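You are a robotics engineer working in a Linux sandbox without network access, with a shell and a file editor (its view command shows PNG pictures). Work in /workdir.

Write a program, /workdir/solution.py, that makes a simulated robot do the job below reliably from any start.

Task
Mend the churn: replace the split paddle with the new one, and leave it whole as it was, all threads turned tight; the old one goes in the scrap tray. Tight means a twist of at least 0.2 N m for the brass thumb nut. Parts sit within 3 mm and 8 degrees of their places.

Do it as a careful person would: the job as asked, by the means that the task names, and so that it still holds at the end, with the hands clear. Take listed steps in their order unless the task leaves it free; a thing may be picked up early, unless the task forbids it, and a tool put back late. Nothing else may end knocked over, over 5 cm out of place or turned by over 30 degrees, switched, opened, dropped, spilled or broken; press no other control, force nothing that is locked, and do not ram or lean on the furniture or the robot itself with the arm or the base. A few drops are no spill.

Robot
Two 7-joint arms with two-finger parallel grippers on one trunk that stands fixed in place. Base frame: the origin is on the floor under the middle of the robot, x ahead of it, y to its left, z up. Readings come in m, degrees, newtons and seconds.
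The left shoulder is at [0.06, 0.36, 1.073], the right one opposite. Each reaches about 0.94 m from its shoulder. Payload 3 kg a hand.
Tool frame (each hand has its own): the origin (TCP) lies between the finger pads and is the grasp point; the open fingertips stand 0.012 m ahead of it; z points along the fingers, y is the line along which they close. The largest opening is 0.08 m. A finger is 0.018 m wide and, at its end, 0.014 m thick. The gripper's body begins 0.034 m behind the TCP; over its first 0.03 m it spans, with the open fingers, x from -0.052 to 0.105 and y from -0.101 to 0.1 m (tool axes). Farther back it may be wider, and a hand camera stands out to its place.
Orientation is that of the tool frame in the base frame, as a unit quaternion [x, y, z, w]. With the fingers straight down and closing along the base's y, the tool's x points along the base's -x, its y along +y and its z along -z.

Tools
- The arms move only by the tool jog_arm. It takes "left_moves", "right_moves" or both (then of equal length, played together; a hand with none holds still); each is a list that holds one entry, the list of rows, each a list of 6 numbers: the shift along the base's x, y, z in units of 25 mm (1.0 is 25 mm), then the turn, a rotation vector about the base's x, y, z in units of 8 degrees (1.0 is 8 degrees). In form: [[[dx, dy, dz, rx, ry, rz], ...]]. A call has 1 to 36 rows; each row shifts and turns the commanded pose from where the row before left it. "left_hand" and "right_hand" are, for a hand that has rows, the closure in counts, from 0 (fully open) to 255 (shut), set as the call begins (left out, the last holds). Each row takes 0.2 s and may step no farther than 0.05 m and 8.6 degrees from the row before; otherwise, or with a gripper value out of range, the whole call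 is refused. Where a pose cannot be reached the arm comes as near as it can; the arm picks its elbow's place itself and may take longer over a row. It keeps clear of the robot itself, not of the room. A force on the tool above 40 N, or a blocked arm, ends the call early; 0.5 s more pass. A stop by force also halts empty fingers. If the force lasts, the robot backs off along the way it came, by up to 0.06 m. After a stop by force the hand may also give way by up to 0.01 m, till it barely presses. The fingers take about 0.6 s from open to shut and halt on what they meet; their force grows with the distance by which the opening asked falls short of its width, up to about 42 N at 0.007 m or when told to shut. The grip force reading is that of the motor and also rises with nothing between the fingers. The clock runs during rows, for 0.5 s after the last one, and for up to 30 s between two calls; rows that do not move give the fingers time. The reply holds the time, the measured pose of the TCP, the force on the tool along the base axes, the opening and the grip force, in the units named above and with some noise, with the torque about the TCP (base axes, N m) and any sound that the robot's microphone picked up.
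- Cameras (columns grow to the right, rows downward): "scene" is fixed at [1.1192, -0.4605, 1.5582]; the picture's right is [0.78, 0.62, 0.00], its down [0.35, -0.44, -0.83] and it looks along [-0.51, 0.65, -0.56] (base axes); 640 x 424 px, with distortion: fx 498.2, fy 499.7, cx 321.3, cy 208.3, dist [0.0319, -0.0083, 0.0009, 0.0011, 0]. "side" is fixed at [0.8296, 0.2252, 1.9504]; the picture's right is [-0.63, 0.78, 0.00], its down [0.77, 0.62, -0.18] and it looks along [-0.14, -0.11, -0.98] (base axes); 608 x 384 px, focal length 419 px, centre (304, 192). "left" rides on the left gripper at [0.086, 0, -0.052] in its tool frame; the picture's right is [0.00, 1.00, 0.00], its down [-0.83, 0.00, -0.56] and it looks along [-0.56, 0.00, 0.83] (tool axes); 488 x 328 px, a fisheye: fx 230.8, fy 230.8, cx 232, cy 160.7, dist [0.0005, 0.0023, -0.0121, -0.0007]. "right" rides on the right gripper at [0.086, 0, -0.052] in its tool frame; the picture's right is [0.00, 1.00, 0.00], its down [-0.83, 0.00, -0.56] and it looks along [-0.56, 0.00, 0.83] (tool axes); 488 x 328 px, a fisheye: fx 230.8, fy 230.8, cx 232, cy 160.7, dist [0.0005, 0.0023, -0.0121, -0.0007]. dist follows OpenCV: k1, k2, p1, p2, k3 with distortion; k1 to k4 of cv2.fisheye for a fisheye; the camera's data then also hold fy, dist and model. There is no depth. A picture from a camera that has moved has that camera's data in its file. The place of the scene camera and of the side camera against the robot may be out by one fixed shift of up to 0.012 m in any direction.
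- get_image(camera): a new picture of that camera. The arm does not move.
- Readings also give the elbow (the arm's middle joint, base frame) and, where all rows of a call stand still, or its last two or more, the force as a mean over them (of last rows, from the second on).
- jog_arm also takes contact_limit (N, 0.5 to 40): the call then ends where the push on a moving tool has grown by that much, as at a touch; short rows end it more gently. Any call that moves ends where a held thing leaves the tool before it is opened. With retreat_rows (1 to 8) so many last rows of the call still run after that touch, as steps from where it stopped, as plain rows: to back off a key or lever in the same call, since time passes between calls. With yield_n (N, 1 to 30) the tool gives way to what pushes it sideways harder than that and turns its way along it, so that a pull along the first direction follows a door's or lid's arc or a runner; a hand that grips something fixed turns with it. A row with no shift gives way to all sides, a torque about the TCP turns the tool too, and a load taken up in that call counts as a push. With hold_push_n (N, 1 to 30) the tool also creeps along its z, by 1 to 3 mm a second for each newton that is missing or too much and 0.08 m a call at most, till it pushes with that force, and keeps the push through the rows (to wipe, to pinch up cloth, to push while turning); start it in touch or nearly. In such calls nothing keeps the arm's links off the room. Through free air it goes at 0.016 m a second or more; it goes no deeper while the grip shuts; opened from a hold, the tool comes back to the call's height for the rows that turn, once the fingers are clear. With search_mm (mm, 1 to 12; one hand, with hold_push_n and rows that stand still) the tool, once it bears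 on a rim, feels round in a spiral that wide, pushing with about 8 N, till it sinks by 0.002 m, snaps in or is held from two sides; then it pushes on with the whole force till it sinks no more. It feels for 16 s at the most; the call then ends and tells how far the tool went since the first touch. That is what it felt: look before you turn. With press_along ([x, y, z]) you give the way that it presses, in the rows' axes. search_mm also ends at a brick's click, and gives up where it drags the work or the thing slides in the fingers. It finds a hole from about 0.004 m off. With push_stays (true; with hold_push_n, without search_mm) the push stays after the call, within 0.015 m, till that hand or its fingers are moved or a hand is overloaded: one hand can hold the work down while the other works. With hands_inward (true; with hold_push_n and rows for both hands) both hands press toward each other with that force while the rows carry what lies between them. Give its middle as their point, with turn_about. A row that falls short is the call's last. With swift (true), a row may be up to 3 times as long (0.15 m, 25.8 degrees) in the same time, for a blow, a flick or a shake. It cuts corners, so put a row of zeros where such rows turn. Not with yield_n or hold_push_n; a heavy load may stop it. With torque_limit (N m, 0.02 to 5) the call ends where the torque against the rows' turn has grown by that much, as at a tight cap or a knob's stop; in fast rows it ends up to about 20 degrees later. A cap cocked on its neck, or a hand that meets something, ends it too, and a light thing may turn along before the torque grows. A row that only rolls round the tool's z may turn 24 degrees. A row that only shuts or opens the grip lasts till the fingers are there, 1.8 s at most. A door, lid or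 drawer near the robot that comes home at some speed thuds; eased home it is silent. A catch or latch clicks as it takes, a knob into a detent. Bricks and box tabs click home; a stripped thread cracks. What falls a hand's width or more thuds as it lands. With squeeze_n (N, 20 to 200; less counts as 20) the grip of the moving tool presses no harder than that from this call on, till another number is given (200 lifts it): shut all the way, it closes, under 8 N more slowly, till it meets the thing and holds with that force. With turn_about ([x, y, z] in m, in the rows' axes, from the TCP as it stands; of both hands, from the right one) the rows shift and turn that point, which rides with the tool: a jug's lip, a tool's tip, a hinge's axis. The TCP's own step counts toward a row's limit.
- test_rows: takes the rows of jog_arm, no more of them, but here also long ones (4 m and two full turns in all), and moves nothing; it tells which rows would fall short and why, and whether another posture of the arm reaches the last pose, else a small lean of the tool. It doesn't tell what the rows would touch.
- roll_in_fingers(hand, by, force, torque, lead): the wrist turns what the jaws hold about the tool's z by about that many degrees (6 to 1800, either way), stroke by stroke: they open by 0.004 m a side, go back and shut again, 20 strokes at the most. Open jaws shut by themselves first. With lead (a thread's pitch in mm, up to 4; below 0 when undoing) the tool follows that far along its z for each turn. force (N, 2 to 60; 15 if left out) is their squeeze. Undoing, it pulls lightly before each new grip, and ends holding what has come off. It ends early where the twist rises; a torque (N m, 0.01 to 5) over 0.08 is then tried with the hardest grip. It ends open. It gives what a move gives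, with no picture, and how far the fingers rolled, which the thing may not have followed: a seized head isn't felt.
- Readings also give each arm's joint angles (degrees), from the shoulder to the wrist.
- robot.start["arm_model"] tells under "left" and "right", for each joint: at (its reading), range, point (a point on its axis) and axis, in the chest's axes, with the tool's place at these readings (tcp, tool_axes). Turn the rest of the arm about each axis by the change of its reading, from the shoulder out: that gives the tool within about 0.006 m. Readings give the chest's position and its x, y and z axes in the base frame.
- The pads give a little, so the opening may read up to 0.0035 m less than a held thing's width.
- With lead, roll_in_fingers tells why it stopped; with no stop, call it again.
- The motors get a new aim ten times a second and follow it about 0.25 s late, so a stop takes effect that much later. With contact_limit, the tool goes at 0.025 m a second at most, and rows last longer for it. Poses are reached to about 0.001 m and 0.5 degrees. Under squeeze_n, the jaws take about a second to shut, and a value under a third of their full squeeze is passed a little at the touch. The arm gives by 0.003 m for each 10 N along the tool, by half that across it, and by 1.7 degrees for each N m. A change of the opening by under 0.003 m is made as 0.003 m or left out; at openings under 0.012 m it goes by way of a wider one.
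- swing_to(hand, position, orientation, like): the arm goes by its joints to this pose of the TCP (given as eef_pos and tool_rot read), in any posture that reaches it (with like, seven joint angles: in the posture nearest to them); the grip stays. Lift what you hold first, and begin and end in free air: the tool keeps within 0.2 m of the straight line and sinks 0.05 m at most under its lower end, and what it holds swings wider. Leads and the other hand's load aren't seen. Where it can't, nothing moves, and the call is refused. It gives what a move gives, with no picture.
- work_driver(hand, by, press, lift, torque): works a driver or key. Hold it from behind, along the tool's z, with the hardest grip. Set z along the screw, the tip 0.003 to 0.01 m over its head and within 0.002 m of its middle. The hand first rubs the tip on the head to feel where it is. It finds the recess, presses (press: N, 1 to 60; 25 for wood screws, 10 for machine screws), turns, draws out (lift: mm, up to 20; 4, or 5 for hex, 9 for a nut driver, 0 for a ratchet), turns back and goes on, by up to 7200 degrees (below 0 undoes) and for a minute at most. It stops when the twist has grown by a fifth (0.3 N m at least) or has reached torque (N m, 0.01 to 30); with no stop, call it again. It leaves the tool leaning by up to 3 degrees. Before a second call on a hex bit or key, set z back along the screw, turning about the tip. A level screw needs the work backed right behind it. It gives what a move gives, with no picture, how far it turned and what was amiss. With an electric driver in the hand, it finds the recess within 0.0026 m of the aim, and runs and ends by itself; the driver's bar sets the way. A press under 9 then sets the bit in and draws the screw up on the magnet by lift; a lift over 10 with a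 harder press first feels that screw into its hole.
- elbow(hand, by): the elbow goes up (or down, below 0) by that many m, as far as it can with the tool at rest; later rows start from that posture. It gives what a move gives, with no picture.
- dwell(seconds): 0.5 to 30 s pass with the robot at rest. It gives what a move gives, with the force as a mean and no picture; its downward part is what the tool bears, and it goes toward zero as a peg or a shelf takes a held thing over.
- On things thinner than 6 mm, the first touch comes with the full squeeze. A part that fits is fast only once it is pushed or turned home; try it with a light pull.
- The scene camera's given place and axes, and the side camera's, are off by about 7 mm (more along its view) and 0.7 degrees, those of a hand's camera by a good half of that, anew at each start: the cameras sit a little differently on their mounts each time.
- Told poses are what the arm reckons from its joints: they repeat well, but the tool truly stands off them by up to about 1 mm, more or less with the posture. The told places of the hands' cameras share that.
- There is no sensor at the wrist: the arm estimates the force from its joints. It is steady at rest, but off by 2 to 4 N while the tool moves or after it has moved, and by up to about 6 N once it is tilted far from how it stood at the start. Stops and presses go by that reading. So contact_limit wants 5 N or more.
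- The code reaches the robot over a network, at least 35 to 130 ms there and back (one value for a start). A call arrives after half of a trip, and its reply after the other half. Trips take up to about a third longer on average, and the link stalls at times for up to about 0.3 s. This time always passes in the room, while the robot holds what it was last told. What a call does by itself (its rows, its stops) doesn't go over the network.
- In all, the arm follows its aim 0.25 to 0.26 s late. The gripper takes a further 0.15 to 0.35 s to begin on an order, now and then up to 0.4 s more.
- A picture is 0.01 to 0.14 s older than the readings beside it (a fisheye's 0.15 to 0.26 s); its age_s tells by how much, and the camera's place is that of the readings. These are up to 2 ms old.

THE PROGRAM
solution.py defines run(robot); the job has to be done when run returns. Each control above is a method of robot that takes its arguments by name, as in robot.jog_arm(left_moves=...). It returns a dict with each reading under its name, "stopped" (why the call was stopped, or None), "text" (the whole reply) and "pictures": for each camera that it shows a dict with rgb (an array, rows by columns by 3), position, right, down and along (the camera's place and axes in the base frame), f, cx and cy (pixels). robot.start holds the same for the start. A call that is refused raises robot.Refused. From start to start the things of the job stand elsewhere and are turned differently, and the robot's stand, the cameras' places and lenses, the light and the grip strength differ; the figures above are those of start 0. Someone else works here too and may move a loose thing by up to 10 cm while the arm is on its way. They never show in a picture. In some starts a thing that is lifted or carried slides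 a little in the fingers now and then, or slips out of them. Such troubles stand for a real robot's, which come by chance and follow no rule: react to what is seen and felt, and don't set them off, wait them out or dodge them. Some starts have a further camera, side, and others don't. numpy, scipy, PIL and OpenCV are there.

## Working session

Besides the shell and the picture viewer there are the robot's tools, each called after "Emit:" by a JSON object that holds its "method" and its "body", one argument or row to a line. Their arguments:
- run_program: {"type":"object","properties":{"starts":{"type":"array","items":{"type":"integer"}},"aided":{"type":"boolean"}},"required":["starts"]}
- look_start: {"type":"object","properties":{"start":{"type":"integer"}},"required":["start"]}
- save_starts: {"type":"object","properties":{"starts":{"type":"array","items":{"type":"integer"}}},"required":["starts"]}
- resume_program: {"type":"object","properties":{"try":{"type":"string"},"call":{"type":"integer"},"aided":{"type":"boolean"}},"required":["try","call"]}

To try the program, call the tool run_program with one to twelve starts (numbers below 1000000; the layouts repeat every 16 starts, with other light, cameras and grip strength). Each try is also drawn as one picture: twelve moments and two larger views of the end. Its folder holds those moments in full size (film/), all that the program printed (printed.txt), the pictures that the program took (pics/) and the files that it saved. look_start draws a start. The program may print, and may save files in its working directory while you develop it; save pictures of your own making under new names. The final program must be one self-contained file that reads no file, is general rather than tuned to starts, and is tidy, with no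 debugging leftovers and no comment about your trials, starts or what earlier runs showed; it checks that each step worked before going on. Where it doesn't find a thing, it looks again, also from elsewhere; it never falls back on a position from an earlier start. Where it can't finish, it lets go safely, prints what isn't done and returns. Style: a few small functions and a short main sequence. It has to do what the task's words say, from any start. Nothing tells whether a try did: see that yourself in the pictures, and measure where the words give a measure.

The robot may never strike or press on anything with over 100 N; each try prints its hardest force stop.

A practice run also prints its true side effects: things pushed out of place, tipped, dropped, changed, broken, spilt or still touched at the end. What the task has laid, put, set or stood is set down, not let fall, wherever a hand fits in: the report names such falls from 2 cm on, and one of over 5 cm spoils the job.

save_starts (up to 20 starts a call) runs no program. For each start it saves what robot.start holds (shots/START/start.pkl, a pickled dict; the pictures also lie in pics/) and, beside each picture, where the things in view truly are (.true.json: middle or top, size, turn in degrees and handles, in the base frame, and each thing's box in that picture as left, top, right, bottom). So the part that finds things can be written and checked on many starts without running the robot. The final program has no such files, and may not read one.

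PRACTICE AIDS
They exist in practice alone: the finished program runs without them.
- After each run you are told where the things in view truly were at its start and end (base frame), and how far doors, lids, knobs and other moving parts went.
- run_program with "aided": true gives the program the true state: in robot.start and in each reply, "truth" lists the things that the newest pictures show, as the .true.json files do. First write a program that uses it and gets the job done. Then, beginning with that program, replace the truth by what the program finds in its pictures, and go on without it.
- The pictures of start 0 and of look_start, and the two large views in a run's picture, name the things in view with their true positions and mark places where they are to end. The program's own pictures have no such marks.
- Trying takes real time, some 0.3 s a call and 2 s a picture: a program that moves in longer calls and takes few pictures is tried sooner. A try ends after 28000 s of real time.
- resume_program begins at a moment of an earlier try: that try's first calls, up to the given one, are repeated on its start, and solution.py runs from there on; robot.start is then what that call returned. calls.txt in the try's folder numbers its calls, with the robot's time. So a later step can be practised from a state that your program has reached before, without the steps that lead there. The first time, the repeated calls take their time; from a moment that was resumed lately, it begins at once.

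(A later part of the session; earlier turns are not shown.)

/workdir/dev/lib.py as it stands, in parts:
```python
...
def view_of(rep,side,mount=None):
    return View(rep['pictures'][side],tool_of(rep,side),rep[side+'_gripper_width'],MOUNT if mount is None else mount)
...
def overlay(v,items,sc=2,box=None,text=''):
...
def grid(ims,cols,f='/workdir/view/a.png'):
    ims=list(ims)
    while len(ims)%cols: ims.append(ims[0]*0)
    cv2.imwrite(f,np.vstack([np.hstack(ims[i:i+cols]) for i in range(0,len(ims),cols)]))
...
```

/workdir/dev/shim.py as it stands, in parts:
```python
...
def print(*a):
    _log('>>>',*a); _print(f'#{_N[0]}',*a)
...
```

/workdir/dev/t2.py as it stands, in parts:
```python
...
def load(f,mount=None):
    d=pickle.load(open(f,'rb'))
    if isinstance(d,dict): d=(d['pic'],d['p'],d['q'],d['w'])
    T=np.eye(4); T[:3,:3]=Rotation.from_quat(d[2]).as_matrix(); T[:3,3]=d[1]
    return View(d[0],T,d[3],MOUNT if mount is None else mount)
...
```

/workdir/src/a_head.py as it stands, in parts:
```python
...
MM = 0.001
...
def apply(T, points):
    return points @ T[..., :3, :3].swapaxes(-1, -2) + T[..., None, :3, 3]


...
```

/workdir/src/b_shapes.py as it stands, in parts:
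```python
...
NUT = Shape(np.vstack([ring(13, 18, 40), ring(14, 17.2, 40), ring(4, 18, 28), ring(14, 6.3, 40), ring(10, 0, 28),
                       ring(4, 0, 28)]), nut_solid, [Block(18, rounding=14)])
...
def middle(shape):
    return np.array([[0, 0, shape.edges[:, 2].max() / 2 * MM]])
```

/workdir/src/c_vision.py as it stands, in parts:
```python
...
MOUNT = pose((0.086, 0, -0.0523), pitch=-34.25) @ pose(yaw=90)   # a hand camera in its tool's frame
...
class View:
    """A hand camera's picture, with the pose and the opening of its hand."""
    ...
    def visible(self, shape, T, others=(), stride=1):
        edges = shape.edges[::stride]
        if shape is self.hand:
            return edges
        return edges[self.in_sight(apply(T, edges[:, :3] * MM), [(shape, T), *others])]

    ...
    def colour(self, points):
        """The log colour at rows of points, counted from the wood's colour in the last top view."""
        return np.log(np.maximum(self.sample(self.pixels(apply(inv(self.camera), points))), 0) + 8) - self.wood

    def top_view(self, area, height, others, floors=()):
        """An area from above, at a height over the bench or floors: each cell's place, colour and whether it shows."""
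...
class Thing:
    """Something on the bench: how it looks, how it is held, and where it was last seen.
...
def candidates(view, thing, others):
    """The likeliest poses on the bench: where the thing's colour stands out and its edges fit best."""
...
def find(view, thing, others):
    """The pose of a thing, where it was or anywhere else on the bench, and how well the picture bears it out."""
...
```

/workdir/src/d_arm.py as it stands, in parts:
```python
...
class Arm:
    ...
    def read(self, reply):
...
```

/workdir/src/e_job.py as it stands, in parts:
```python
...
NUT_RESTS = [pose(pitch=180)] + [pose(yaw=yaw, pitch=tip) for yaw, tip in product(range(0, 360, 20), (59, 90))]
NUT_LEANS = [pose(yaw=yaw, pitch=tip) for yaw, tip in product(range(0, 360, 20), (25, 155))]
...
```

```bash
cd /workdir && cat > dev/n5.py <<'E'
import sys
exec(open('dev/lib.py').read())
D=pickle.load(open('/tmp/nuts.pkl','rb')); ims=[]
th=Thing("thumb nut", NUT, brassy, 0.01, 0.014, [0], NUT_RESTS,NUT_LEANS); th.fallen=True
for a in sys.argv[1:]:
    r,n=a.split('#'); d=[d for d in D if d['run']=='runs/'+r and d['n']==int(n)][0]
    f=[f for f in d['finds'] if f['f']=='find' and f['thing']=='thumb nut'][0]; v=View(d['pic'],d['tool'],d['w'],f['mount']); th.area=f['area']; others=[(globals()[n],T) for n,T in f['others'] if n!='NUT']
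    T,s=find(v,th,others); c=candidates(v,th,others)
    if T is not None:
        e=v.visible(NUT,T,others); print(a,'tint',th.cue(v.colour(apply(T,.75*e[:,:3]*MM+.25*middle(NUT))[None])).mean().round(2),len(e),'dist',norm((T-v.camera)[:3,3]).round(2),v.wood.round(2),[(x[:3,3]*1e3).round().tolist() for x in c[::3]])
    ims.append(overlay(v,[(NUT,T)],1.25,text=a))
grid(ims,2)
E
python3 dev/n5.py 021_start10#62 021_start3#64 021_start4#64 021_start7#65 021_start5#89 021_start6#60
```

```text
021_start10#62 tint 0.2 130 dist 0.57 [4.77 4.63 4.61] [[920.0, -113.0, 860.0], [892.0, -69.0, 860.0], [896.0, -73.0, 878.0], [924.0, -121.0, 878.0]]
021_start3#64 tint 0.09 70 dist 0.34 [5.21 5.06 4.85] [[747.0, 106.0, 882.0], [739.0, 106.0, 882.0], [749.0, 114.0, 864.0], [741.0, 114.0, 864.0]]
021_start4#64 tint 0.09 142 dist 0.4 [5.49 5.33 5.09] [[796.0, -141.0, 882.0], [816.0, -163.0, 874.0], [812.0, -161.0, 882.0], [816.0, -155.0, 874.0]]Traceback (most recent call last):
  File "/workdir/dev/n5.py", line 10, in <module>
    e=v.visible(NUT,T,others); print(a,'tint',th.cue(v.colour(apply(T,.75*e[:,:3]*MM+.25*middle(NUT))[None])).mean().round(2),len(e),'dist',norm((T-v.camera)[:3,3]).round(2),v.wood.round(2),[(x[:3,3]*1e3).round().tolist() for x in c[::3]])
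                                                                                                                                                                              ^^^^^^^^^^^^
AttributeError: 'int' object has no attribute 'round'
```

View /workdir/view/a.png

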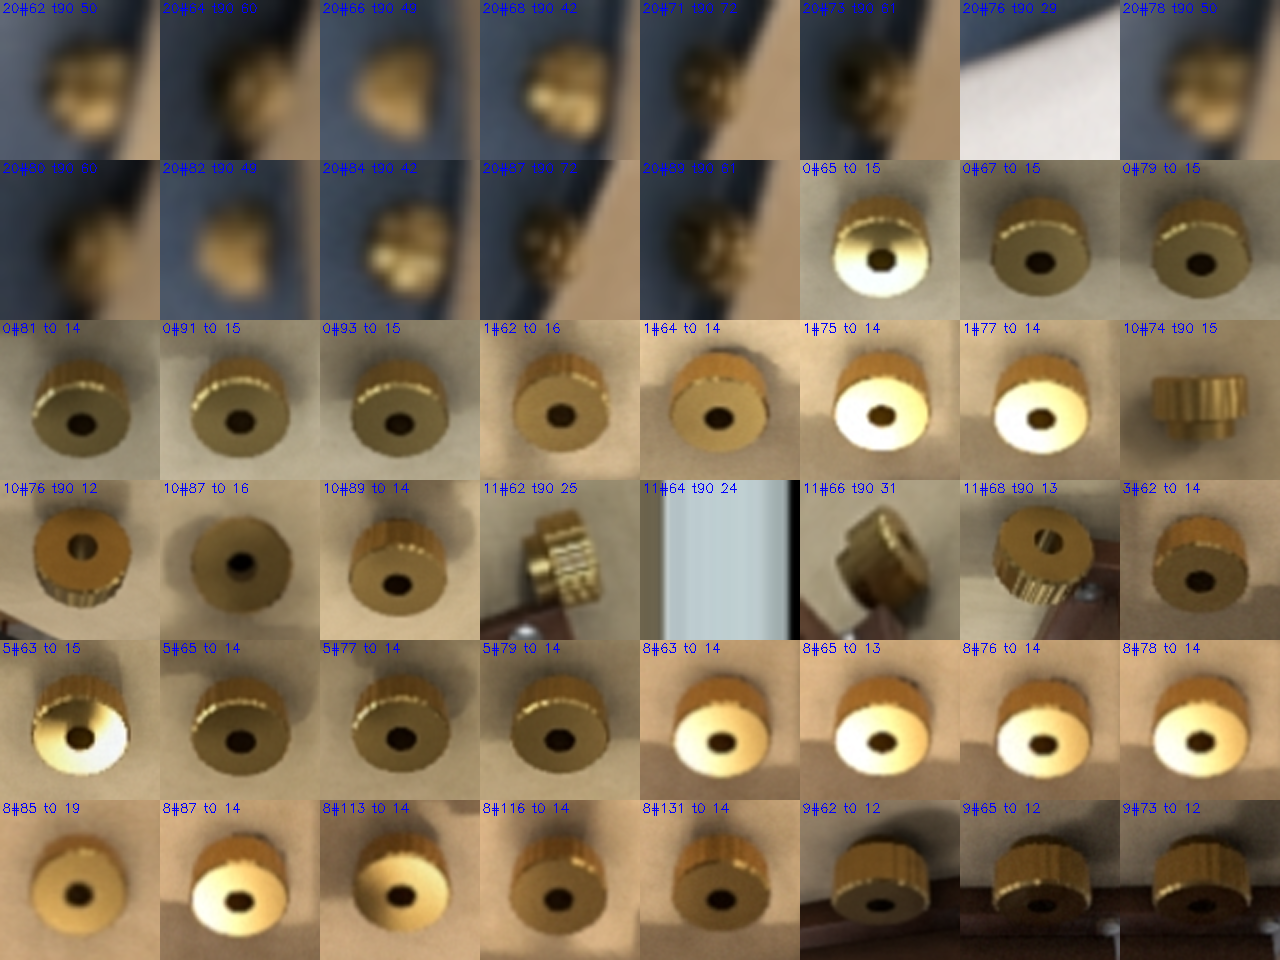

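```bash
cd /workdir && cat > dev/n6.py <<'E'
exec(open('dev/lib.py').read())
for r in ('021_start10','021_start9','021_start2','021_start8'):
    L=pickle.load(open(f'runs/{r}/log.pkl','rb')); print(r)
    for e in L[:40]:
        v=View(e['pic'],e['tool'],e['w'],MOUNT); p,c,s=v.top_view(np.array([(.64,.92),(-.3,.5)]),0,[])
        if e['n']<8 or e['n']%3==0: print('  ',e['n'],e['side'][0],'z %.2f seen %.2f'%(e['tool'][2,3],s.mean()),np.round(np.r_[v.wood[1],np.diff(v.wood)],2) if s.any() else None)
fr=[]
for i in range(76):
    s=pickle.load(open(f'shots/{i}/start.pkl','rb'))
    fr.append([view_of(s,k).top_view(np.array([(.64,.92),(-.3,.5)]),0,[])[2].mean() for k in('left','right')])
print(np.percentile(fr,[0,10,50],axis=0))
E
python3 dev/n6.py
```

```text
021_start10
   0 r z 1.29 seen 1.00 [ 5.3  -0.14 -0.27]
   0 l z 1.24 seen 1.00 [ 5.31 -0.11 -0.23]
   3 l z 1.06 seen 1.00 [ 5.27 -0.12 -0.24]
   6 l z 1.06 seen 0.55 [ 5.17 -0.12 -0.25]
   60 l z 0.93 seen 0.40 [ 4.96 -0.12 -0.23]
   69 l z 0.93 seen 0.34 [ 5.06 -0.12 -0.21]
   87 l z 0.93 seen 0.65 [ 5.12 -0.12 -0.22]
021_start9
   0 r z 1.29 seen 1.00 [ 5.41 -0.08 -0.17]
   0 l z 1.27 seen 1.00 [ 5.32 -0.11 -0.18]
   3 l z 1.06 seen 0.99 [ 5.37 -0.1  -0.17]
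   6 l z 1.06 seen 0.51 [ 5.4  -0.1  -0.18]
   60 l z 1.05 seen 0.89 [ 5.33 -0.11 -0.17]
   78 l z 1.22 seen 1.00 [ 5.37 -0.11 -0.17]
021_start2
   0 r z 1.24 seen 1.00 [ 5.28 -0.15 -0.27]
   0 l z 1.26 seen 1.00 [ 5.26 -0.14 -0.28]
   3 l z 1.06 seen 0.99 [ 5.17 -0.14 -0.28]
   6 l z 1.06 seen 0.51 [ 5.16 -0.15 -0.29]
   60 l z 0.93 seen 0.53 [ 5.1  -0.15 -0.29]
   69 r z 0.96 seen 0.70 [ 4.73 -0.25 -0.28]
   72 l z 0.94 seen 0.27 [ 4.82 -0.15 -0.29]
   75 l z 0.93 seen 0.13 [ 5.08 -0.14 -0.3 ]
021_start8
   0 r z 1.25 seen 1.00 [ 5.3  -0.18 -0.27]
   0 l z 1.23 seen 0.98 [ 5.31 -0.18 -0.28]
   3 l z 1.06 seen 0.95 [ 5.23 -0.19 -0.29]
   6 l z 1.06 seen 0.38 [ 5.22 -0.19 -0.29]
   63 l z 0.93 seen 0.47 [ 5.2  -0.19 -0.28]
   78 l z 0.93 seen 0.47 [ 5.22 -0.19 -0.28]
   87 l z 0.93 seen 0.46 [ 5.22 -0.19 -0.28]
   93 l z 1.05 seen 0.70 [ 5.14 -0.19 -0.29]
   111 l z 1.05 seen 0.87 [ 5.23 -0.19 -0.29]
   123 l z 0.93 seen 0.26 [ 5.23 -0.19 -0.28]
[[0.9432 0.9765]
 [0.9911 0.9979]
 [1.     1.    ]]
```

```bash
cd /workdir && wc -l src/*.py && cat src/a_head.py src/b_shapes.py
```

```text
   74 src/a_head.py
  143 src/b_shapes.py
  291 src/c_vision.py
  191 src/d_arm.py
  456 src/e_job.py
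 1155 total
"""Mend the churn: undo the thumb nut, scrap the split paddle, fit the new one and turn the nut tight.

The parts are found by laying edge models over the hand cameras' pictures.
Poses are 4 x 4 matrices in the base frame; a part's origin is the middle of its foot.
"""
from collections import namedtuple
from itertools import product, tee

import cv2
import numpy as np
from numpy.linalg import inv, norm
from scipy.spatial.transform import Rotation

MM = 0.001
TABLE_Z = 0.86
WORKSPACE = np.array([(0.50, 0.95), (-0.40, 0.50)])   # the x and y range in which the churn is looked for
BENCH = np.array([(-0.10, 0.30), (-0.46, 0.46)])      # the bench's top, counted from the churn


class Trouble(Exception):
    """A step that cannot be finished."""


class Slipped(Trouble):
    """The thing that was carried has left the fingers."""


# ---------------------------------------------------------------- poses

def pose(place=(0, 0, 0), yaw=0.0, pitch=0.0, roll=0.0):
    T = np.eye(4)
    T[:3, :3] = Rotation.from_euler("ZYX", [yaw, pitch, roll], degrees=True).as_matrix()
    T[:3, 3] = place
    return T


def nudge(steps):
    """Poses from rows of a shift (mm) and a rotation vector (degrees)."""
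    steps = np.asarray(steps, float)
    T = np.tile(np.eye(4), steps.shape[:-1] + (1, 1))
    T[..., :3, :3] = Rotation.from_rotvec(steps[..., 3:], degrees=True).as_matrix()
    T[..., :3, 3] = steps[..., :3] * MM
    return T


def apply(T, points):
    return points @ T[..., :3, :3].swapaxes(-1, -2) + T[..., None, :3, 3]


def raised(T, height):
    return pose((0, 0, height)) @ T


def heading(T):
    """The yaw of a pose, read from its y axis so that a pitch leaves it as it is."""
    return np.degrees(np.arctan2(-T[0, 1], T[1, 1]))


def tilt(T):
    return np.degrees(np.arccos(np.clip(T[2, 2], -1, 1)))


def turn_between(A, B):
    """The rotation vector, in degrees about the base's axes, that takes A to B."""
    return Rotation.from_matrix(B[:3, :3] @ A[:3, :3].T).as_rotvec(degrees=True)


def close(A, B, distance, angle):
    return norm(A[:3, 3] - B[:3, 3]) < distance and norm(turn_between(A, B)) < angle


DOWN = pose(pitch=180)   # fingers straight down, the camera on the robot's side


# ---------------------------------------------------------------- shapes (in mm)

# edges: rows of a point and its edge's direction; solid: a test for inside; bulk: the blocks to keep clear of.
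Shape = namedtuple("Shape", "edges solid bulk", defaults=[()])
# A rectangle with these half sides, widened by the rounding and hollow up to the bore.
Block = namedtuple("Block", "top length width rounding x y bottom bore", defaults=[0] * 7)


def line(a, b, count):
    a, b = np.array(a, float), np.array(b, float)
    share = np.linspace(0.1, 0.9, count)[:, None]
    return np.hstack([a + (b - a) * share, np.tile((b - a) / norm(b - a), (count, 1))])


def ring(radius, z, count):
    angle = np.arange(count) * 2 * np.pi / count
    c, s, level = np.cos(angle), np.sin(angle), np.zeros(count)
    return np.c_[radius * c, radius * s, level + z, -s, c, level]


def mirrored(axes, *edges):
    """The edges with their mirror images across each of the named axes."""
    edges = np.vstack(edges)
    for axis in axes:
        edges = np.vstack([edges, edges * np.tile([-1 if name == axis else 1 for name in "xyz"], 2)])
    return edges


def fourfold(*edges):
    edges = mirrored("xy", *edges)
    return np.vstack([edges, edges[:, [1, 0, 2, 4, 3, 5]]])


def paddle_solid(x, y, z):
    near, far = np.minimum(abs(x), abs(y)), np.maximum(abs(x), abs(y))
    corner = np.hypot(np.maximum(far - 35, 0), np.maximum(abs(z - 22) - 14, 0))
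    return (far > 5.8) & ((far < 12.6) & (abs(z - 22) < 21.6) | (near < 2.5) & (corner < 7.2))


def nut_solid(x, y, z):
    radius = np.hypot(x, y)
    return (abs(z - 9) < 8.75) & (radius > 4.3) & (radius < np.interp(z, (5.5, 6.3, 17.2, 18), (9.7, 13.7, 13.7, 12.7)))


def churn_solid(x, y, z):
    handle = (x > 66) & (x < 106) & (np.hypot(y - 56, z - 45) < 7)
    x, y, radius = abs(x), abs(y), np.hypot(x, y)
    lid = (radius < 51.8) & (z > 72.3) & (z < np.where(radius > 49.3, 85.7, 75))
    clamps = (x < 12) & (y > 46.6) & (y < 62.8) & (abs(z - 87) < 1.3)
    posts = (x < 35) & (y > 35) & (y < 62) & (z < 72)
    return handle | lid | clamps | posts | (np.maximum(x, y) < 4.5) & (z < 160)


def tray_solid(x, y, z):
    return (abs(x) < 79) & (abs(y) < 69) & (z < np.where((abs(x) > 75) | (abs(y) > 65), 21, 3))


def hand_shape(opening):
    """The dark finger pads, and all of the hand that the camera cannot see past."""
    gap = opening / MM / 2

    def solid(x, y, z):
        out, flare = abs(y) - gap, np.clip(-8 - z, 0, 14)
        fingers = (abs(x) < 10) & (z < 10.5) & (z > -36) & (out > 0.7 * flare - 0.5) & (out < 15.5 + flare)
        return fingers | (abs(x) < 22) & (z < -33) & (z > -100)

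    return Shape(mirrored("y", line((9.4, gap + 1, 8.2), (9.4, gap + 9.4, 8.2), 8),
                          line((9.4, gap + 9.4, -5), (9.4, gap + 9.4, 8.2), 12),
                          line((-7.6, gap + 1, -7.05), (-7.6, gap + 8.15, -7.05), 7),
                          line((-7.6, gap + 8.15, -7.05), (9.4, gap + 8.15, -7.05), 10)), solid)


PADDLE = Shape(fourfold(line((13, 3, 44), (13, 13, 44), 3), line((13, 3, 0), (13, 13, 0), 3),
                        line((13, 13, 0), (13, 13, 44), 4), line((5.5, 0, 44), (5.5, 5.5, 44), 3),
                        line((13, 2.9, 44), (36, 2.9, 44), 7), line((13, 2.9, 0.4), (36, 2.9, 0.4), 7),
                        line((43, 2.9, 7), (43, 2.9, 37), 7), line((39.3, 2.9, 42.8), (41.8, 2.9, 40.3), 2),
                        line((39.3, 2.9, 1.4), (41.8, 2.9, 3.9), 2), line((40.7, 0, 2.3), (40.7, 2, 2.3), 2)),
               paddle_solid, [Block(44, 40, 0, 3), Block(44, 0, 40, 3), Block(44, 13, 13)])
NUT = Shape(np.vstack([ring(13, 18, 40), ring(14, 17.2, 40), ring(4, 18, 28), ring(14, 6.3, 40), ring(10, 0, 28),
                       ring(4, 0, 28)]), nut_solid, [Block(18, rounding=14)])
CRANK = np.vstack([line((64, 48.5, 45), (107, 48.5, 45), 12), line((64, 63.5, 45), (107, 63.5, 45), 12),
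                   line((107, 50, 45), (107, 62, 45), 4), line((63, 5, 48), (63, 47, 48), 10)])
CHURN = Shape(np.vstack([ring(52.2, 86, 64), ring(49, 86, 64), ring(52.2, 72, 64), CRANK, mirrored(
    "xy", line((12.3, 46.2, 88.7), (12.3, 63.2, 88.7), 5), line((0, 63.2, 88.7), (12.3, 63.2, 88.7), 3),
    line((0, 46.2, 88.7), (12.3, 46.2, 88.7), 3), line((50.3, 0, 10), (50.3, 75.1, 10), 12),
    line((0, 75.1, 10), (50.3, 75.1, 10), 8))]), churn_solid,
    [Block(10, 50, 75), Block(72, 35, 62), Block(75, rounding=53, bottom=70), Block(86, rounding=53, bottom=70, bore=49),
     Block(89, 13, 9.5, y=55.5), Block(89, 13, 9.5, y=-55.5), Block(80, rounding=10), Block(160, rounding=6),
     Block(52, 0, 30, 7, 60, 28, bottom=36), Block(54, 18, 0, 9, 84, 56, bottom=36)])
TRAY = Shape(mirrored("xy", line((80, 0, 22), (80, 62, 22), 12), line((0, 70, 22), (72, 70, 22), 14),
                      line((80, 0, 1), (80, 62, 1), 12), line((0, 70, 1), (72, 70, 1), 14)),
             tray_solid, [Block(4, 80, 70), *[Block(22, 2.5, 70, x=x) for x in (-77.5, 77.5)],
                          *[Block(22, 80, 2.5, y=y) for y in (-67.5, 67.5)]])

PADDLE_SEAT = pose((0, 0, 0.104))   # in the churn's frame
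NUT_SEAT = pose((0, 0, 0.148))
THREAD_START = pose((0, 0, 0.1555))   # where the nut rests before it is turned
PITCH = 1.25 * MM


def joined(*parts):
    """One shape from pairs of a shape and its pose; the poses only shift upward."""
    lifts = [(shape, T[2, 3] / MM) for shape, T in parts]
    return Shape(np.vstack([shape.edges + [0, 0, lift, 0, 0, 0] for shape, lift in lifts]),
                 lambda x, y, z: np.any([shape.solid(x, y, z - lift) for shape, lift in lifts], axis=0))


WHOLE_CHURN = joined((CHURN, pose()), (PADDLE, PADDLE_SEAT), (NUT, NUT_SEAT))


def blocks(points, placed):
    """For each block of the placed shapes: how far the points lie beside, above and below it."""
    for shape, T in placed:
        x, y, z = np.moveaxis(apply(inv(T), points) / MM, -1, 0)
        for block in shape.bulk:
            off = np.hypot(np.maximum(abs(x - block.x) - block.length, 0), np.maximum(abs(y - block.y) - block.width, 0))
            yield np.maximum(off - block.rounding, block.bore - off) * MM, (z - block.top) * MM, (block.bottom - z) * MM


def clearance(points, placed):
    """How far each point is from the nearest of the placed shapes."""
    gap = np.full(points.shape[:-1], np.inf)
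    for beside, above, below in blocks(points, placed):
        gap = np.minimum(gap, np.hypot(np.maximum(beside, 0), np.maximum(np.maximum(above, below), 0)))
    return gap


def ground(places, placed):
    """How high over these places of the bench a fallen thing would lie; the churn's lid is the highest floor."""
    level = np.zeros(places.shape[:-1])
    for beside, above, _ in blocks(places, placed):
        level = np.where((beside <= 0) & (-above < 0.078), np.maximum(level, -above), level)
    return level


def standing(shape, T):
    """The shape turned as in T, with its middle over the origin and its lowest point at height 0."""
    points = apply(T, shape.edges[:, :3] * MM)
    return pose(-np.r_[apply(T, middle(shape))[0, :2], points[:, 2].min()]) @ T


def middle(shape):
    return np.array([[0, 0, shape.edges[:, 2].max() / 2 * MM]])
```

```bash
cd /workdir && cat src/c_vision.py
```

```text
# ---------------------------------------------------------------- seeing

MOUNT = pose((0.086, 0, -0.0523), pitch=-34.25) @ pose(yaw=90)   # a hand camera in its tool's frame
SIGHT_STEPS = np.r_[0.8, 1.6, 3:130:2.5][:, None] * MM   # from a point toward the camera
CELL = 0.004                                             # of the bench's top view
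HAND_STEPS = np.r_[55:120:5][:, None] * MM               # from the camera toward a point
SURE = 0.54                                              # the share of a thing's edges that has to show


class View:
    """A hand camera's picture, with the pose and the opening of its hand."""

    def __init__(self, picture, tool, opening, mount):
        self.lens, self.tool, self.hand, self.mount = picture, tool, hand_shape(opening), mount
        self.image = cv2.GaussianBlur(picture["rgb"].astype(np.float32), (0, 0), 0.6)
        self.edge_maps, self.wood = {}, 0

    @property
    def camera(self):
        return self.tool @ self.mount

    def pixels(self, points):
        """Where points that are given in the camera's frame show in the picture."""
        x, y, z = np.moveaxis(points, -1, 0)
        off = np.hypot(x, y) + 1e-9
        angle = np.minimum(np.arctan2(off, z), 1.3)
        scale = angle * np.polyval(np.r_[self.lens["dist"][::-1], 1], angle * angle) / off
        return np.stack([self.lens["cx"] + self.lens["f"] * x * scale,
                         self.lens["cy"] + self.lens["fy"] * y * scale], -1)

    def shows(self, pixels):
        u, v = np.moveaxis(pixels, -1, 0)
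        rows, columns = self.image.shape[:2]
        return ((u > 2) & (u < columns - 3) & (v > 2) & (v < rows - 3)
                & (np.hypot(u - self.lens["cx"], v - self.lens["cy"]) < 1.02 * self.lens["f"]))

    def sample(self, pixels):
        return cv2.remap(self.image, pixels.astype(np.float32), None, cv2.INTER_CUBIC,
                         borderMode=cv2.BORDER_REPLICATE)

    def outline(self, edges, in_camera):
        """Each edge point's pixel and the edge's normal there."""
        at = self.pixels(apply(in_camera, edges[:, :3] * MM))
        along = self.pixels(apply(in_camera, (edges[:, :3] + 0.1 * edges[:, 3:]) * MM)) - at
        return at, along[..., ::-1] * [-1, 1] / (norm(along, axis=-1, keepdims=True) + 1e-9)

    def in_sight(self, points, others=()):
        """Which points show in the picture, hidden neither by the hand nor by the placed shapes."""
        eye = self.camera[:3, 3]
        length = norm(points - eye, axis=-1)[..., None, None]
        way = (points - eye)[..., None, :] / length
        seen = self.shows(self.pixels(apply(inv(self.camera), points)))
        for shape, T, steps in [(self.hand, self.tool, np.minimum(HAND_STEPS, length)),
                                *[(shape, T, np.maximum(length - SIGHT_STEPS, 0.02)) for shape, T in others]]:
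            seen &= ~shape.solid(*np.moveaxis(apply(inv(T), eye + way * steps) / MM, -1, 0)).any(axis=-1)
        return seen

    def visible(self, shape, T, others=(), stride=1):
        edges = shape.edges[::stride]
        if shape is self.hand:
            return edges
        return edges[self.in_sight(apply(T, edges[:, :3] * MM), [(shape, T), *others])]

    def edge_map(self, blur):
        """How clear an edge lies near each pixel, for twelve directions of its normal."""
        if 0 not in self.edge_maps:
            level = np.log(self.image + 25)
            gx, gy = (cv2.Sobel(level, -1, *order, scale=1 / 8) for order in ((1, 0), (0, 1)))
            xx, xy, yy = (gx * gx).sum(2), (gx * gy).sum(2), (gy * gy).sum(2)
            slopes = [np.sqrt(np.abs(np.cos(a) ** 2 * xx + np.sin(2 * a) * xy + np.sin(a) ** 2 * yy))
                      for a in np.arange(12, dtype=np.float32) * np.float32(np.pi / 12)]
            clear = [np.maximum(slopes[i] - 1.7 * slopes[i - 6], 0) for i in range(12)]
            self.edge_maps[0] = np.array([c / (c + 0.04) for c in clear])
        if blur not in self.edge_maps:
            self.edge_maps[blur] = np.array([cv2.GaussianBlur(m, (0, 0), blur) for m in self.edge_maps[0]])
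        return self.edge_maps[blur]

    def rate(self, edges, poses, blur):
        """How well the edge points lie on the picture's edges, for each of many poses."""
        at, normal = self.outline(edges, inv(self.camera) @ poses)
        seen = self.shows(at)
        u, v = np.moveaxis(np.rint(at * seen[..., None]).astype(int), -1, 0)
        way = np.rint(np.arctan2(normal[..., 1], normal[..., 0]) * 12 / np.pi).astype(int) % 12
        return (self.edge_map(blur)[way, v, u] * seen - 0.1).sum(-1) / np.sqrt(len(edges) + 10)

    def snap(self, edges, in_camera, reach):
        """The picture's edge within reach (pixels) of each edge point: its pixel, normal and weight."""
        at, normal = self.outline(edges, in_camera)
        offsets = np.arange(-reach - 1, reach + 1.1, 0.5)
        across = at[:, None] + normal[:, None] * offsets[:, None]
        profile = np.mean([self.sample(across + side * (normal[:, ::-1] * [-1, 1])[:, None])
                           for side in (-1, 0, 1)], axis=0)
        slope = norm(profile[:, 2:] - profile[:, :-2], axis=2)
        before, peak, after = slope[:, :-2], slope[:, 1:-1], slope[:, 2:]
        weight = np.where((peak > before) & (peak >= after) & (peak > 4), peak / (peak + 12), 0)
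        exact = offsets[2:-2] + 0.25 * np.clip((before - after) / np.minimum(before - 2 * peak + after, -1e-6), -1, 1)
        best = np.arange(len(at)), (weight * np.exp(-1.4 * (exact / reach) ** 2)).argmax(axis=1)
        return at + normal * exact[best][:, None], normal, weight[best] * self.shows(at)

    def colour(self, points):
        """The log colour at rows of points, counted from the wood's colour in the last top view."""
        return np.log(np.maximum(self.sample(self.pixels(apply(inv(self.camera), points))), 0) + 8) - self.wood

    def top_view(self, area, height, others, floors=()):
        """An area from above, at a height over the bench or floors: each cell's place, colour and whether it shows."""
        x, y = np.meshgrid(np.arange(*area[0], CELL), np.arange(*area[1], CELL), indexing="ij")
        places = np.dstack([x, y, np.full_like(x, TABLE_Z)])
        places[..., 2] += ground(places, floors) + height
        seen = self.in_sight(places)
        near = clearance(places, others) < 0.15
        seen[near] &= self.in_sight(places[near], others)
        central = seen & (abs(x - 0.78) < 0.14) & (abs(y - 0.1) < 0.4)
        if central.any():
            self.wood = self.wood + np.percentile(self.colour(places)[central], 60, axis=0)
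        return places, self.colour(places), seen


def search(view, shape, guesses, span, others=(), pivot=pose()):
    """The best pose within span (mm and degrees, at the pivot) of any of the guesses, from coarse to fine."""
    dice, span = np.random.default_rng(0), np.array(span, float)
    for keep in (4, 2, 1):
        found = []
        for guess in guesses:
            edges = view.visible(shape, guess, others, stride=len(shape.edges) // 250 + 1)
            pixel = norm(guess[:3, 3] - view.camera[:3, 3]) / view.lens["f"] / MM
            trials = guess @ pivot @ nudge(dice.uniform(-1, 1, (500, 6)) * span) @ inv(pivot)
            marks = view.rate(edges, trials, float(np.clip(round(0.07 * span[:3].max() / pixel), 0.7, 4)))
            found.append((marks.max(), trials[marks.argmax()]))
        guesses = [T for _, T in sorted(found, key=lambda pair: -pair[0])[:keep]]
        span = span * 0.33
    return guesses[0]


def adjust(sightings, in_camera, doubt):
    """Least squares on edges: the numbers x for which in_camera(x) lays each sighting on its picture.

    A sighting is a view with edge points; doubt is how far each number may plausibly be from zero.
    Also gives the share of the edge points that the pictures bear out.
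    """
    doubt = np.array(doubt, float)
    free = np.flatnonzero(doubt)
    x = np.zeros(len(doubt))
    for reach in (4, 3, 2, 1.5, 1.5):
        snaps = [view.snap(edges, T, reach) for (view, edges), T in zip(sightings, in_camera(x))]
        target, normal, weight = (np.concatenate(part) for part in zip(*snaps))

        def misses(numbers):
            at = [view.pixels(apply(T, edges[:, :3] * MM)) for (view, edges), T in zip(sightings, in_camera(numbers))]
            return ((np.concatenate(at) - target) * normal).sum(axis=1)

        miss = misses(x)
        slope = np.stack([misses(x + 0.001 * step) - miss for step in np.diag(doubt)[free]], axis=1) / 0.001
        step = np.zeros(len(free))
        for _ in range(6):
            trust = weight / (1 + ((miss + slope @ step) / (0.3 * reach)) ** 2)
            step = -np.linalg.solve(slope.T @ (slope * trust[:, None]) + np.eye(len(free)),
                                    slope.T @ (trust * miss) + x[free] / doubt[free])
        x[free] += step * doubt[free]
    return x, np.mean((weight > 0.35) & (abs(misses(x)) < 0.8))


def refine(view, shape, T, doubt, others=(), pivot=pose()):
    """A shape's exact pose near T, and the share of its edges that the picture bears out."""
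    edges = view.visible(shape, T, others)
    if len(edges) < 25:
        return T, 0.0
    x, support = adjust([(view, edges)], lambda x: [inv(view.camera) @ T @ pivot @ nudge(x) @ inv(pivot)], doubt)
    return T @ pivot @ nudge(x) @ inv(pivot), support


def mount_from_fingers(view):
    """How the camera truly sits on the hand, from where the finger pads show."""
    starts = [view.tool @ nudge([x, y, z, 0, 0, 0]) for x in (-12, 0, 12) for y in (-12, 0, 12) for z in (-12, 0, 12)]
    seeming = search(view, view.hand, starts, (7, 7, 7, 0, 0, 0))
    rough = inv(seeming) @ view.camera
    x, support = adjust([(view, view.hand.edges)], lambda x: [inv(rough @ nudge(x))], (4, 4, 4, 0.3, 0.3, 0.3))
    return rough @ nudge(x), support


# The colour cues take a log colour relative to the bench's wood.
def darkness(c):
    return np.clip(-c[..., 1] - 0.4, 0, 0.6) * (c[..., 2] - c[..., 0] < 0.7)


def orange(c):
    return np.clip(c[..., 0] - c[..., 2] - 0.15, 0, 0.4) * (c[..., 0] > c[..., 1] + 0.06)


def brassy(c):
    return np.clip(c[..., 1] - c[..., 2] - np.maximum(c[..., 0] - c[..., 1], 0.15), 0, 0.5)


def blue(c):
    return np.clip(c[..., 2] - c[..., 0] - 0.2, 0, 0.5)


class Thing:
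    """Something on the bench: how it looks, how it is held, and where it was last seen.

    The cue, height and radius describe its patch of colour. Yaws are the turns worth trying while it stands;
    once it has fallen it may also lie in one of the rests, or lean on something in one of the leans.
    """

    def __init__(self, name, shape, cue, height, radius, yaws, rests=(), leans=(), grips=(), seat=None):
        self.name, self.shape, self.grips, self.seat = name, shape, grips, seat
        self.cue, self.height, self.radius = cue, height, radius
        self.stands = [pose(yaw=yaw) for yaw in yaws]
        self.rests, self.leans = ([standing(shape, T) for T in poses] for poses in (rests, leans))
        self.area, self.place, self.fallen = WORKSPACE, None, False


def candidates(view, thing, others):
    """The likeliest poses on the bench: where the thing's colour stands out and its edges fit best."""
    places, colour, seen = view.top_view(thing.area, thing.height, others, others * thing.fallen)
    cue = (thing.cue(colour) * seen).astype(np.float32)
    patch, surround = (cv2.GaussianBlur(cue, (0, 0), width * thing.radius / CELL) for width in (0.5, 2))
    stride = int(thing.radius / 0.03) + 1
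    places, cue = places[::stride, ::stride].reshape(-1, 3), (patch - surround)[::stride, ::stride].ravel()
    cue[clearance(places, others) < 0.007] = 0
    places = places[np.argsort(-cue)[:min(np.sum(cue > max(0.015, 0.2 * cue.max())), 250 if thing.fallen else 900)]]
    cramped = places[clearance(places, others) < 1.3 * thing.radius]
    fits = []
    for stances, spots in [(thing.stands, places), (thing.rests * thing.fallen, places), (thing.leans * thing.fallen, cramped)]:
        for stance in stances if len(spots) else ():
            poses = np.array([stance] * len(spots))
            poses[:, :3, 3] += spots - (0, 0, thing.height)
            edges = view.visible(thing.shape, poses[0], (), len(thing.shape.edges) // 320 + 1)
            fits += zip(view.rate(edges, poses, 1.5), poses)
    best = []
    for _, T in sorted(fits, key=lambda fit: -fit[0])[:3000]:
        if len(best) < 4 + 6 * thing.fallen and not any(
                norm((T - other)[:3, 3]) < 0.4 * thing.radius and T[:3, 2] @ other[:3, 2] > 0.9 for other in best):
            best.append(T)
    return best


def find(view, thing, others):
    """The pose of a thing, where it was or anywhere else on the bench, and how well the picture bears it out."""
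    known = find_near(view, thing, thing.place, others) if thing.place is not None else (None, 0)
    if known[1] > SURE + 0.1 and not thing.fallen:
        return known
    best, top_mark = (None, 0), 0
    for fit in [known] + [find_near(view, thing, T, others) for T in candidates(view, thing, others)]:
        if fit[1] >= SURE:
            edges = view.visible(thing.shape, fit[0], others)
            inner = apply(fit[0], 0.75 * edges[:, :3] * MM + 0.25 * middle(thing.shape))
            mark = view.rate(edges, fit[0], 0) * (1.05 if fit is known else 1)
            if mark > top_mark and thing.cue(view.colour(inner[None])).mean() > 0.07:
                best, top_mark = fit, mark
    return best


def find_near(view, thing, guess, others):
    """As find, for a thing that lies close to the guess; a fallen one may lean on what it touches."""
    def fit(T, span, doubt):
        pivot = inv(T) @ pose(apply(T, middle(thing.shape))[0], heading(T))
        free = np.array([1, 1, 1, thing.shape is not NUT, 1, thing.shape is not NUT or abs(T[2, 2]) < 0.98])
        rough = search(view, thing.shape, [T] * 2, span * free, others, pivot)
        return refine(view, thing.shape, rough, doubt * free, others, pivot)

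    resting = fit(guess, (12, 12, 1, 0, 0, 10), (3, 3, 1, 0, 0, 5))
    if not thing.fallen or clearance(apply(resting[0], thing.shape.edges[:, :3] * MM), others).min() > 0.004:
        return resting
    leaning, support = fit(resting[0], (5, 5, 6, 13, 13, 8), (3, 3, 3, 5, 5, 5))
    return max(resting, (leaning, support - 0.06), key=lambda found: found[1])


def find_in_hand(view, thing, grip):
    """As find, for a held thing, which may have slid or tipped between the pads."""
    def fit(T):
        for _ in range(2):
            T, support = refine(view, thing.shape, T, (2, 0.4, 2, 0.5, 3, 2), pivot=grip)
        return T, support

    as_gripped = fit(view.tool @ inv(grip))
    if as_gripped[1] > 0.72:
        return as_gripped
    tipped = [view.tool @ nudge((0, 0, 0, 0, tip, 0)) @ inv(grip) for tip in range(-30, 31, 6)]
    slid = [fit(search(view, thing.shape, [T], (9, 0.5, 9, 0.5, 3, 4), pivot=grip)) for T in tipped]
    return max([as_gripped, *[(T, support - 0.03) for T, support in slid]], key=lambda found: found[1])


def bare_wood(view, area, others):
    """The places on the bench, and how much bare wood lies around each."""
    places, colour, seen = view.top_view(area, 0, others)
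    colour = cv2.GaussianBlur(colour, (0, 0), 1)
    plain = (np.ptp(colour, axis=2) < 0.22) & (np.hypot(*np.gradient(colour[..., 1])) < 0.045)
    bare = cv2.distanceTransform(np.pad(seen & plain, 1).astype(np.uint8), cv2.DIST_L2, 5)
    return places, bare[1:-1, 1:-1] * CELL
```

```bash
cd /workdir && cat src/d_arm.py
```

```text
# ---------------------------------------------------------------- the arms

TRAVEL_Z = TABLE_Z + 0.22    # of an empty hand's TCP
CLEAR_Z = TABLE_Z + 0.175    # of a load's lowest point: just over the spindle
WRIST_REACH = 0.719          # from the shoulder
TWIST = 147                  # how far the last joint may turn to either side of its middle


def lattice(xs, ys, zs):
    return np.stack(np.meshgrid(xs, ys, zs), -1).reshape(-1, 3) * MM


PALM = np.vstack([lattice((-28, -14, 0, 14, 28), np.linspace(-100, 100, 17), [-34]),
                  lattice((-28, 28), np.linspace(-100, 100, 17), (-50, -66, -82, -105)),
                  lattice((-52, -40), (-25, -12, 0, 12, 25), (-43, -58, -73, -90, -110)),
                  lattice((42, 56, 70, 84, 97), (-25, -12, 0, 12, 25), [-47]),
                  lattice((56, 80, 105), (-25, 0, 25), (-62, -80))])


def fingers(opening):
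    gap = opening / MM / 2
    left = np.vstack([lattice((-9, 0, 9), gap + np.array([0, 7, 14]), (12, 4, -5)),
                      lattice((-9, 9), gap + np.array([4, 13, 22]), [-15]), lattice((-9, 9), gap + np.array([9, 29]), [-25])])
    return np.vstack([left, left * (1, -1, 1)])


def headroom(points, placed=()):
    """The least gap between the points and the bench or the placed shapes."""
    height = points[..., 2].min() - TABLE_Z
    return min(height, clearance(points, placed).min()) if height > 0 else height


def hand_room(T, opening, placed=()):
    """The same for the hand in one or many poses; the fingers need but a third of the palm's gap."""
    return min(3 * headroom(apply(T, fingers(opening)), placed), headroom(apply(T, PALM), placed))


class Arm:
    """One arm with its last readings, the pose it was last told (aim) and its newest picture."""

    def __init__(self, robot, side):
        self.robot, self.side, self.sign = robot, side, 1 if side == "left" else -1
        self.shoulder = np.add(robot.start["chest position"], robot.start["arm_model"][side]["point"][1])
        self.rest = pose((0.42, 0.42 * self.sign, 1.25)) @ DOWN
        self.mount, self.load = MOUNT, None
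        self.read(robot.start)
        self.aim = self.tool
        self.view = View(robot.start["pictures"][side], self.tool, self.opening, self.mount)

    def read(self, reply):
        self.tool = pose(reply[self.side + "_eef_pos"])
        self.tool[:3, :3] = Rotation.from_quat(reply[self.side + "_tool_rot"]).as_matrix()
        self.opening, self.stopped = reply[self.side + "_gripper_width"], reply["stopped"]
        self.twist = reply[self.side + "_ft_torque"][2]
        if self.load and (self.opening < 0.003 or "left the tool" in (self.stopped or "")):
            thing, self.load, self.aim = self.load, None, self.tool
            raise Slipped(f"the {thing.name} slipped out of the fingers")
        return reply

    def look(self):
        picture = self.robot.get_image(camera=self.side)["pictures"][self.side]
        self.view = View(picture, self.tool, self.opening, self.mount)
        return self.view

    def middle_yaw(self, T):
        """The hand's yaw at this place with the last joint in the middle of its range."""
        x, y, _ = T[:3, 3] - self.shoulder
        return np.degrees(np.arctan2(y, x)) - 45 * self.sign

    def numbers(self, T):
        """Place, yaw, pitch and roll of a hand that points down; the yaw is counted from the middle yaw."""
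        yaw, pitch, roll = Rotation.from_matrix((T @ inv(DOWN))[:3, :3]).as_euler("ZYX", degrees=True)
        middle = self.middle_yaw(T)
        return np.r_[T[:3, 3], middle + (yaw - middle + 180) % 360 - 180, pitch, roll]

    def wrist(self, T):
        flange = T[:3, 3] - 0.207 * T[:3, 2]
        back = np.cross(T[:3, 2], np.cross(self.shoulder - flange, T[:3, 2]))
        return flange + 0.088 * back / norm(back)

    def spare_reach(self, T):
        return WRIST_REACH - norm(self.wrist(T) - self.shoulder)

    def within_reach(self, T):
        """The pose, drawn toward the shoulder as far as it has to be."""
        for _ in range(3):
            way = (self.shoulder - T[:3, 3]) * (1, 1, 0)
            T = pose(way / norm(way) * max(0.008 - self.spare_reach(T), 0)) @ T
        return T

    def above(self, T):
        """The pose from which the hand travels; a load is lifted no higher than it has to be."""
        rise = TRAVEL_Z - T[2, 3]
        if self.load:
            rise = CLEAR_Z - apply(T @ inv(self.held.pose), self.load.shape.edges[:, :3] * MM)[:, 2].min()
        return self.within_reach(raised(T, max(rise, 0)))

    def can_work(self, T, opening, lift, placed, margin):
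        """Whether the hand can come down to this pose with a margin, the last stretch (lift) straight."""
        if T[2, 2] > -0.33 or hand_room(T, opening) <= margin:
            return False
        top, twist = raised(T, lift), abs(self.numbers(T)[3] - self.middle_yaw(T))
        if min(self.spare_reach(T), self.spare_reach(top), (TWIST + 12 - twist) * MM) < margin:
            return False
        wrist = self.wrist(T)
        limb = np.vstack([np.linspace(T[:3, 3] - 0.16 * T[:3, 2], wrist, 4),
                          np.linspace(wrist, wrist + 0.3 * (self.shoulder - wrist), 8)])
        if min(headroom(limb, placed) - 0.06, hand_room(T, opening, placed)) <= margin:
            return False
        way = self.path(T, top, 0.012) + self.path(top, self.above(top), 0.012)
        return hand_room(np.array(way), opening, placed) > margin

    def path(self, A, B, step):
        a, b = self.numbers(A), self.numbers(B)
        count = int(np.ceil(max(norm(b[:3] - a[:3]) / step, norm(b[3:] - a[3:]) / 7.5, 1e-6)))
        return [pose(x[:3], *x[3:]) @ DOWN for x in np.linspace(a, b, count + 1)[1:]]

    def follow(self, path, opening=None, **options):
        """Plays a path of poses; False if the arm was stopped on the way."""
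        if opening is not None:
            options[self.side + "_hand"] = round(255 * (1 - opening / 0.08))
        for first in range(0, len(path), 36):
            steps = [self.aim, *path[first:first + 36]]
            rows = [np.r_[(B - A)[:3, 3] / 0.025, turn_between(A, B) / 8].tolist() for A, B in zip(steps, steps[1:])]
            self.aim = steps[-1]
            self.read(self.robot.jog_arm(**{self.side + "_moves": [rows]}, **options))
            if self.stopped or "hold_push_n" in options or not close(self.aim, self.tool, 0.007, 4):
                self.aim = self.tool
            if self.stopped:
                return False
        return True

    def travel(self, goal, opening=None):
        """Goes to the goal, by way of the travel height unless it is near."""
        for _ in range(3):
            path, near = [], close(self.aim, goal, 0.03, 15)
            if not near:
                start, end = self.above(self.aim), self.above(goal)
                path = self.path(self.aim, start, 0.035) + [self.within_reach(T) for T in self.path(start, end, 0.035)]
            path += self.path((path or [self.aim])[-1], goal, 0.03) + [goal]
            if self.follow(path, opening) and close(self.tool, goal, 0.005, 3):
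                return
            self.aim = self.tool
        raise Trouble(f"the {self.side} arm does not get to its place")

    def settle(self, goal, tolerance):
        """Goes to a goal nearby and takes out what the arm falls short by."""
        if not close(self.aim, goal, 0.3 * MM, 0.2):
            self.follow(self.path(self.aim, goal, 0.02))
        for _ in range(3):
            if close(self.tool, goal, tolerance, 0.8):
                return
            aim = self.numbers(self.aim) + 0.7 * (self.numbers(goal) - self.numbers(self.tool))
            self.follow(self.path(self.aim, pose(aim[:3], *aim[3:]) @ DOWN, 0.02))

    def feel(self, rise, force):
        """Goes straight up (or down) till something resists; False if it does."""
        return self.follow(self.path(self.aim, raised(self.aim, rise), 0.005), contact_limit=force)

    def lower(self, height, slack):
        """Feels its way down to a height of the TCP; whether it came within slack of it."""
        for _ in range(2):
            self.feel(height - self.tool[2, 3], 8)
            if self.tool[2, 3] < height + slack:
                return True
        return False

    def lift(self, rise):
        self.follow(self.path(self.aim, raised(self.aim, rise), 0.02))

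    def roll(self, angle, rise=0.0, **options):
        """Turns the hand about the upright through its TCP; False if it was stopped."""
        shares = np.linspace(0, 1, int(abs(angle) // 23) + 2)[1:]
        place = self.aim[:3, 3]
        return self.follow([pose(place + (0, 0, rise * s), angle * s) @ pose(-place) @ self.aim for s in shares],
                           **options)

    def grip(self, width):
        """Shuts the fingers; whether they have met something of this width."""
        self.follow([self.aim], opening=0)
        return abs(self.opening - width) < 0.0035

    def release(self, opening):
        self.load = None
        for _ in range(3):
            self.follow([self.aim], opening)
            if self.opening > opening - 0.004:
                return
        raise Trouble(f"the {self.side} hand does not open")
```

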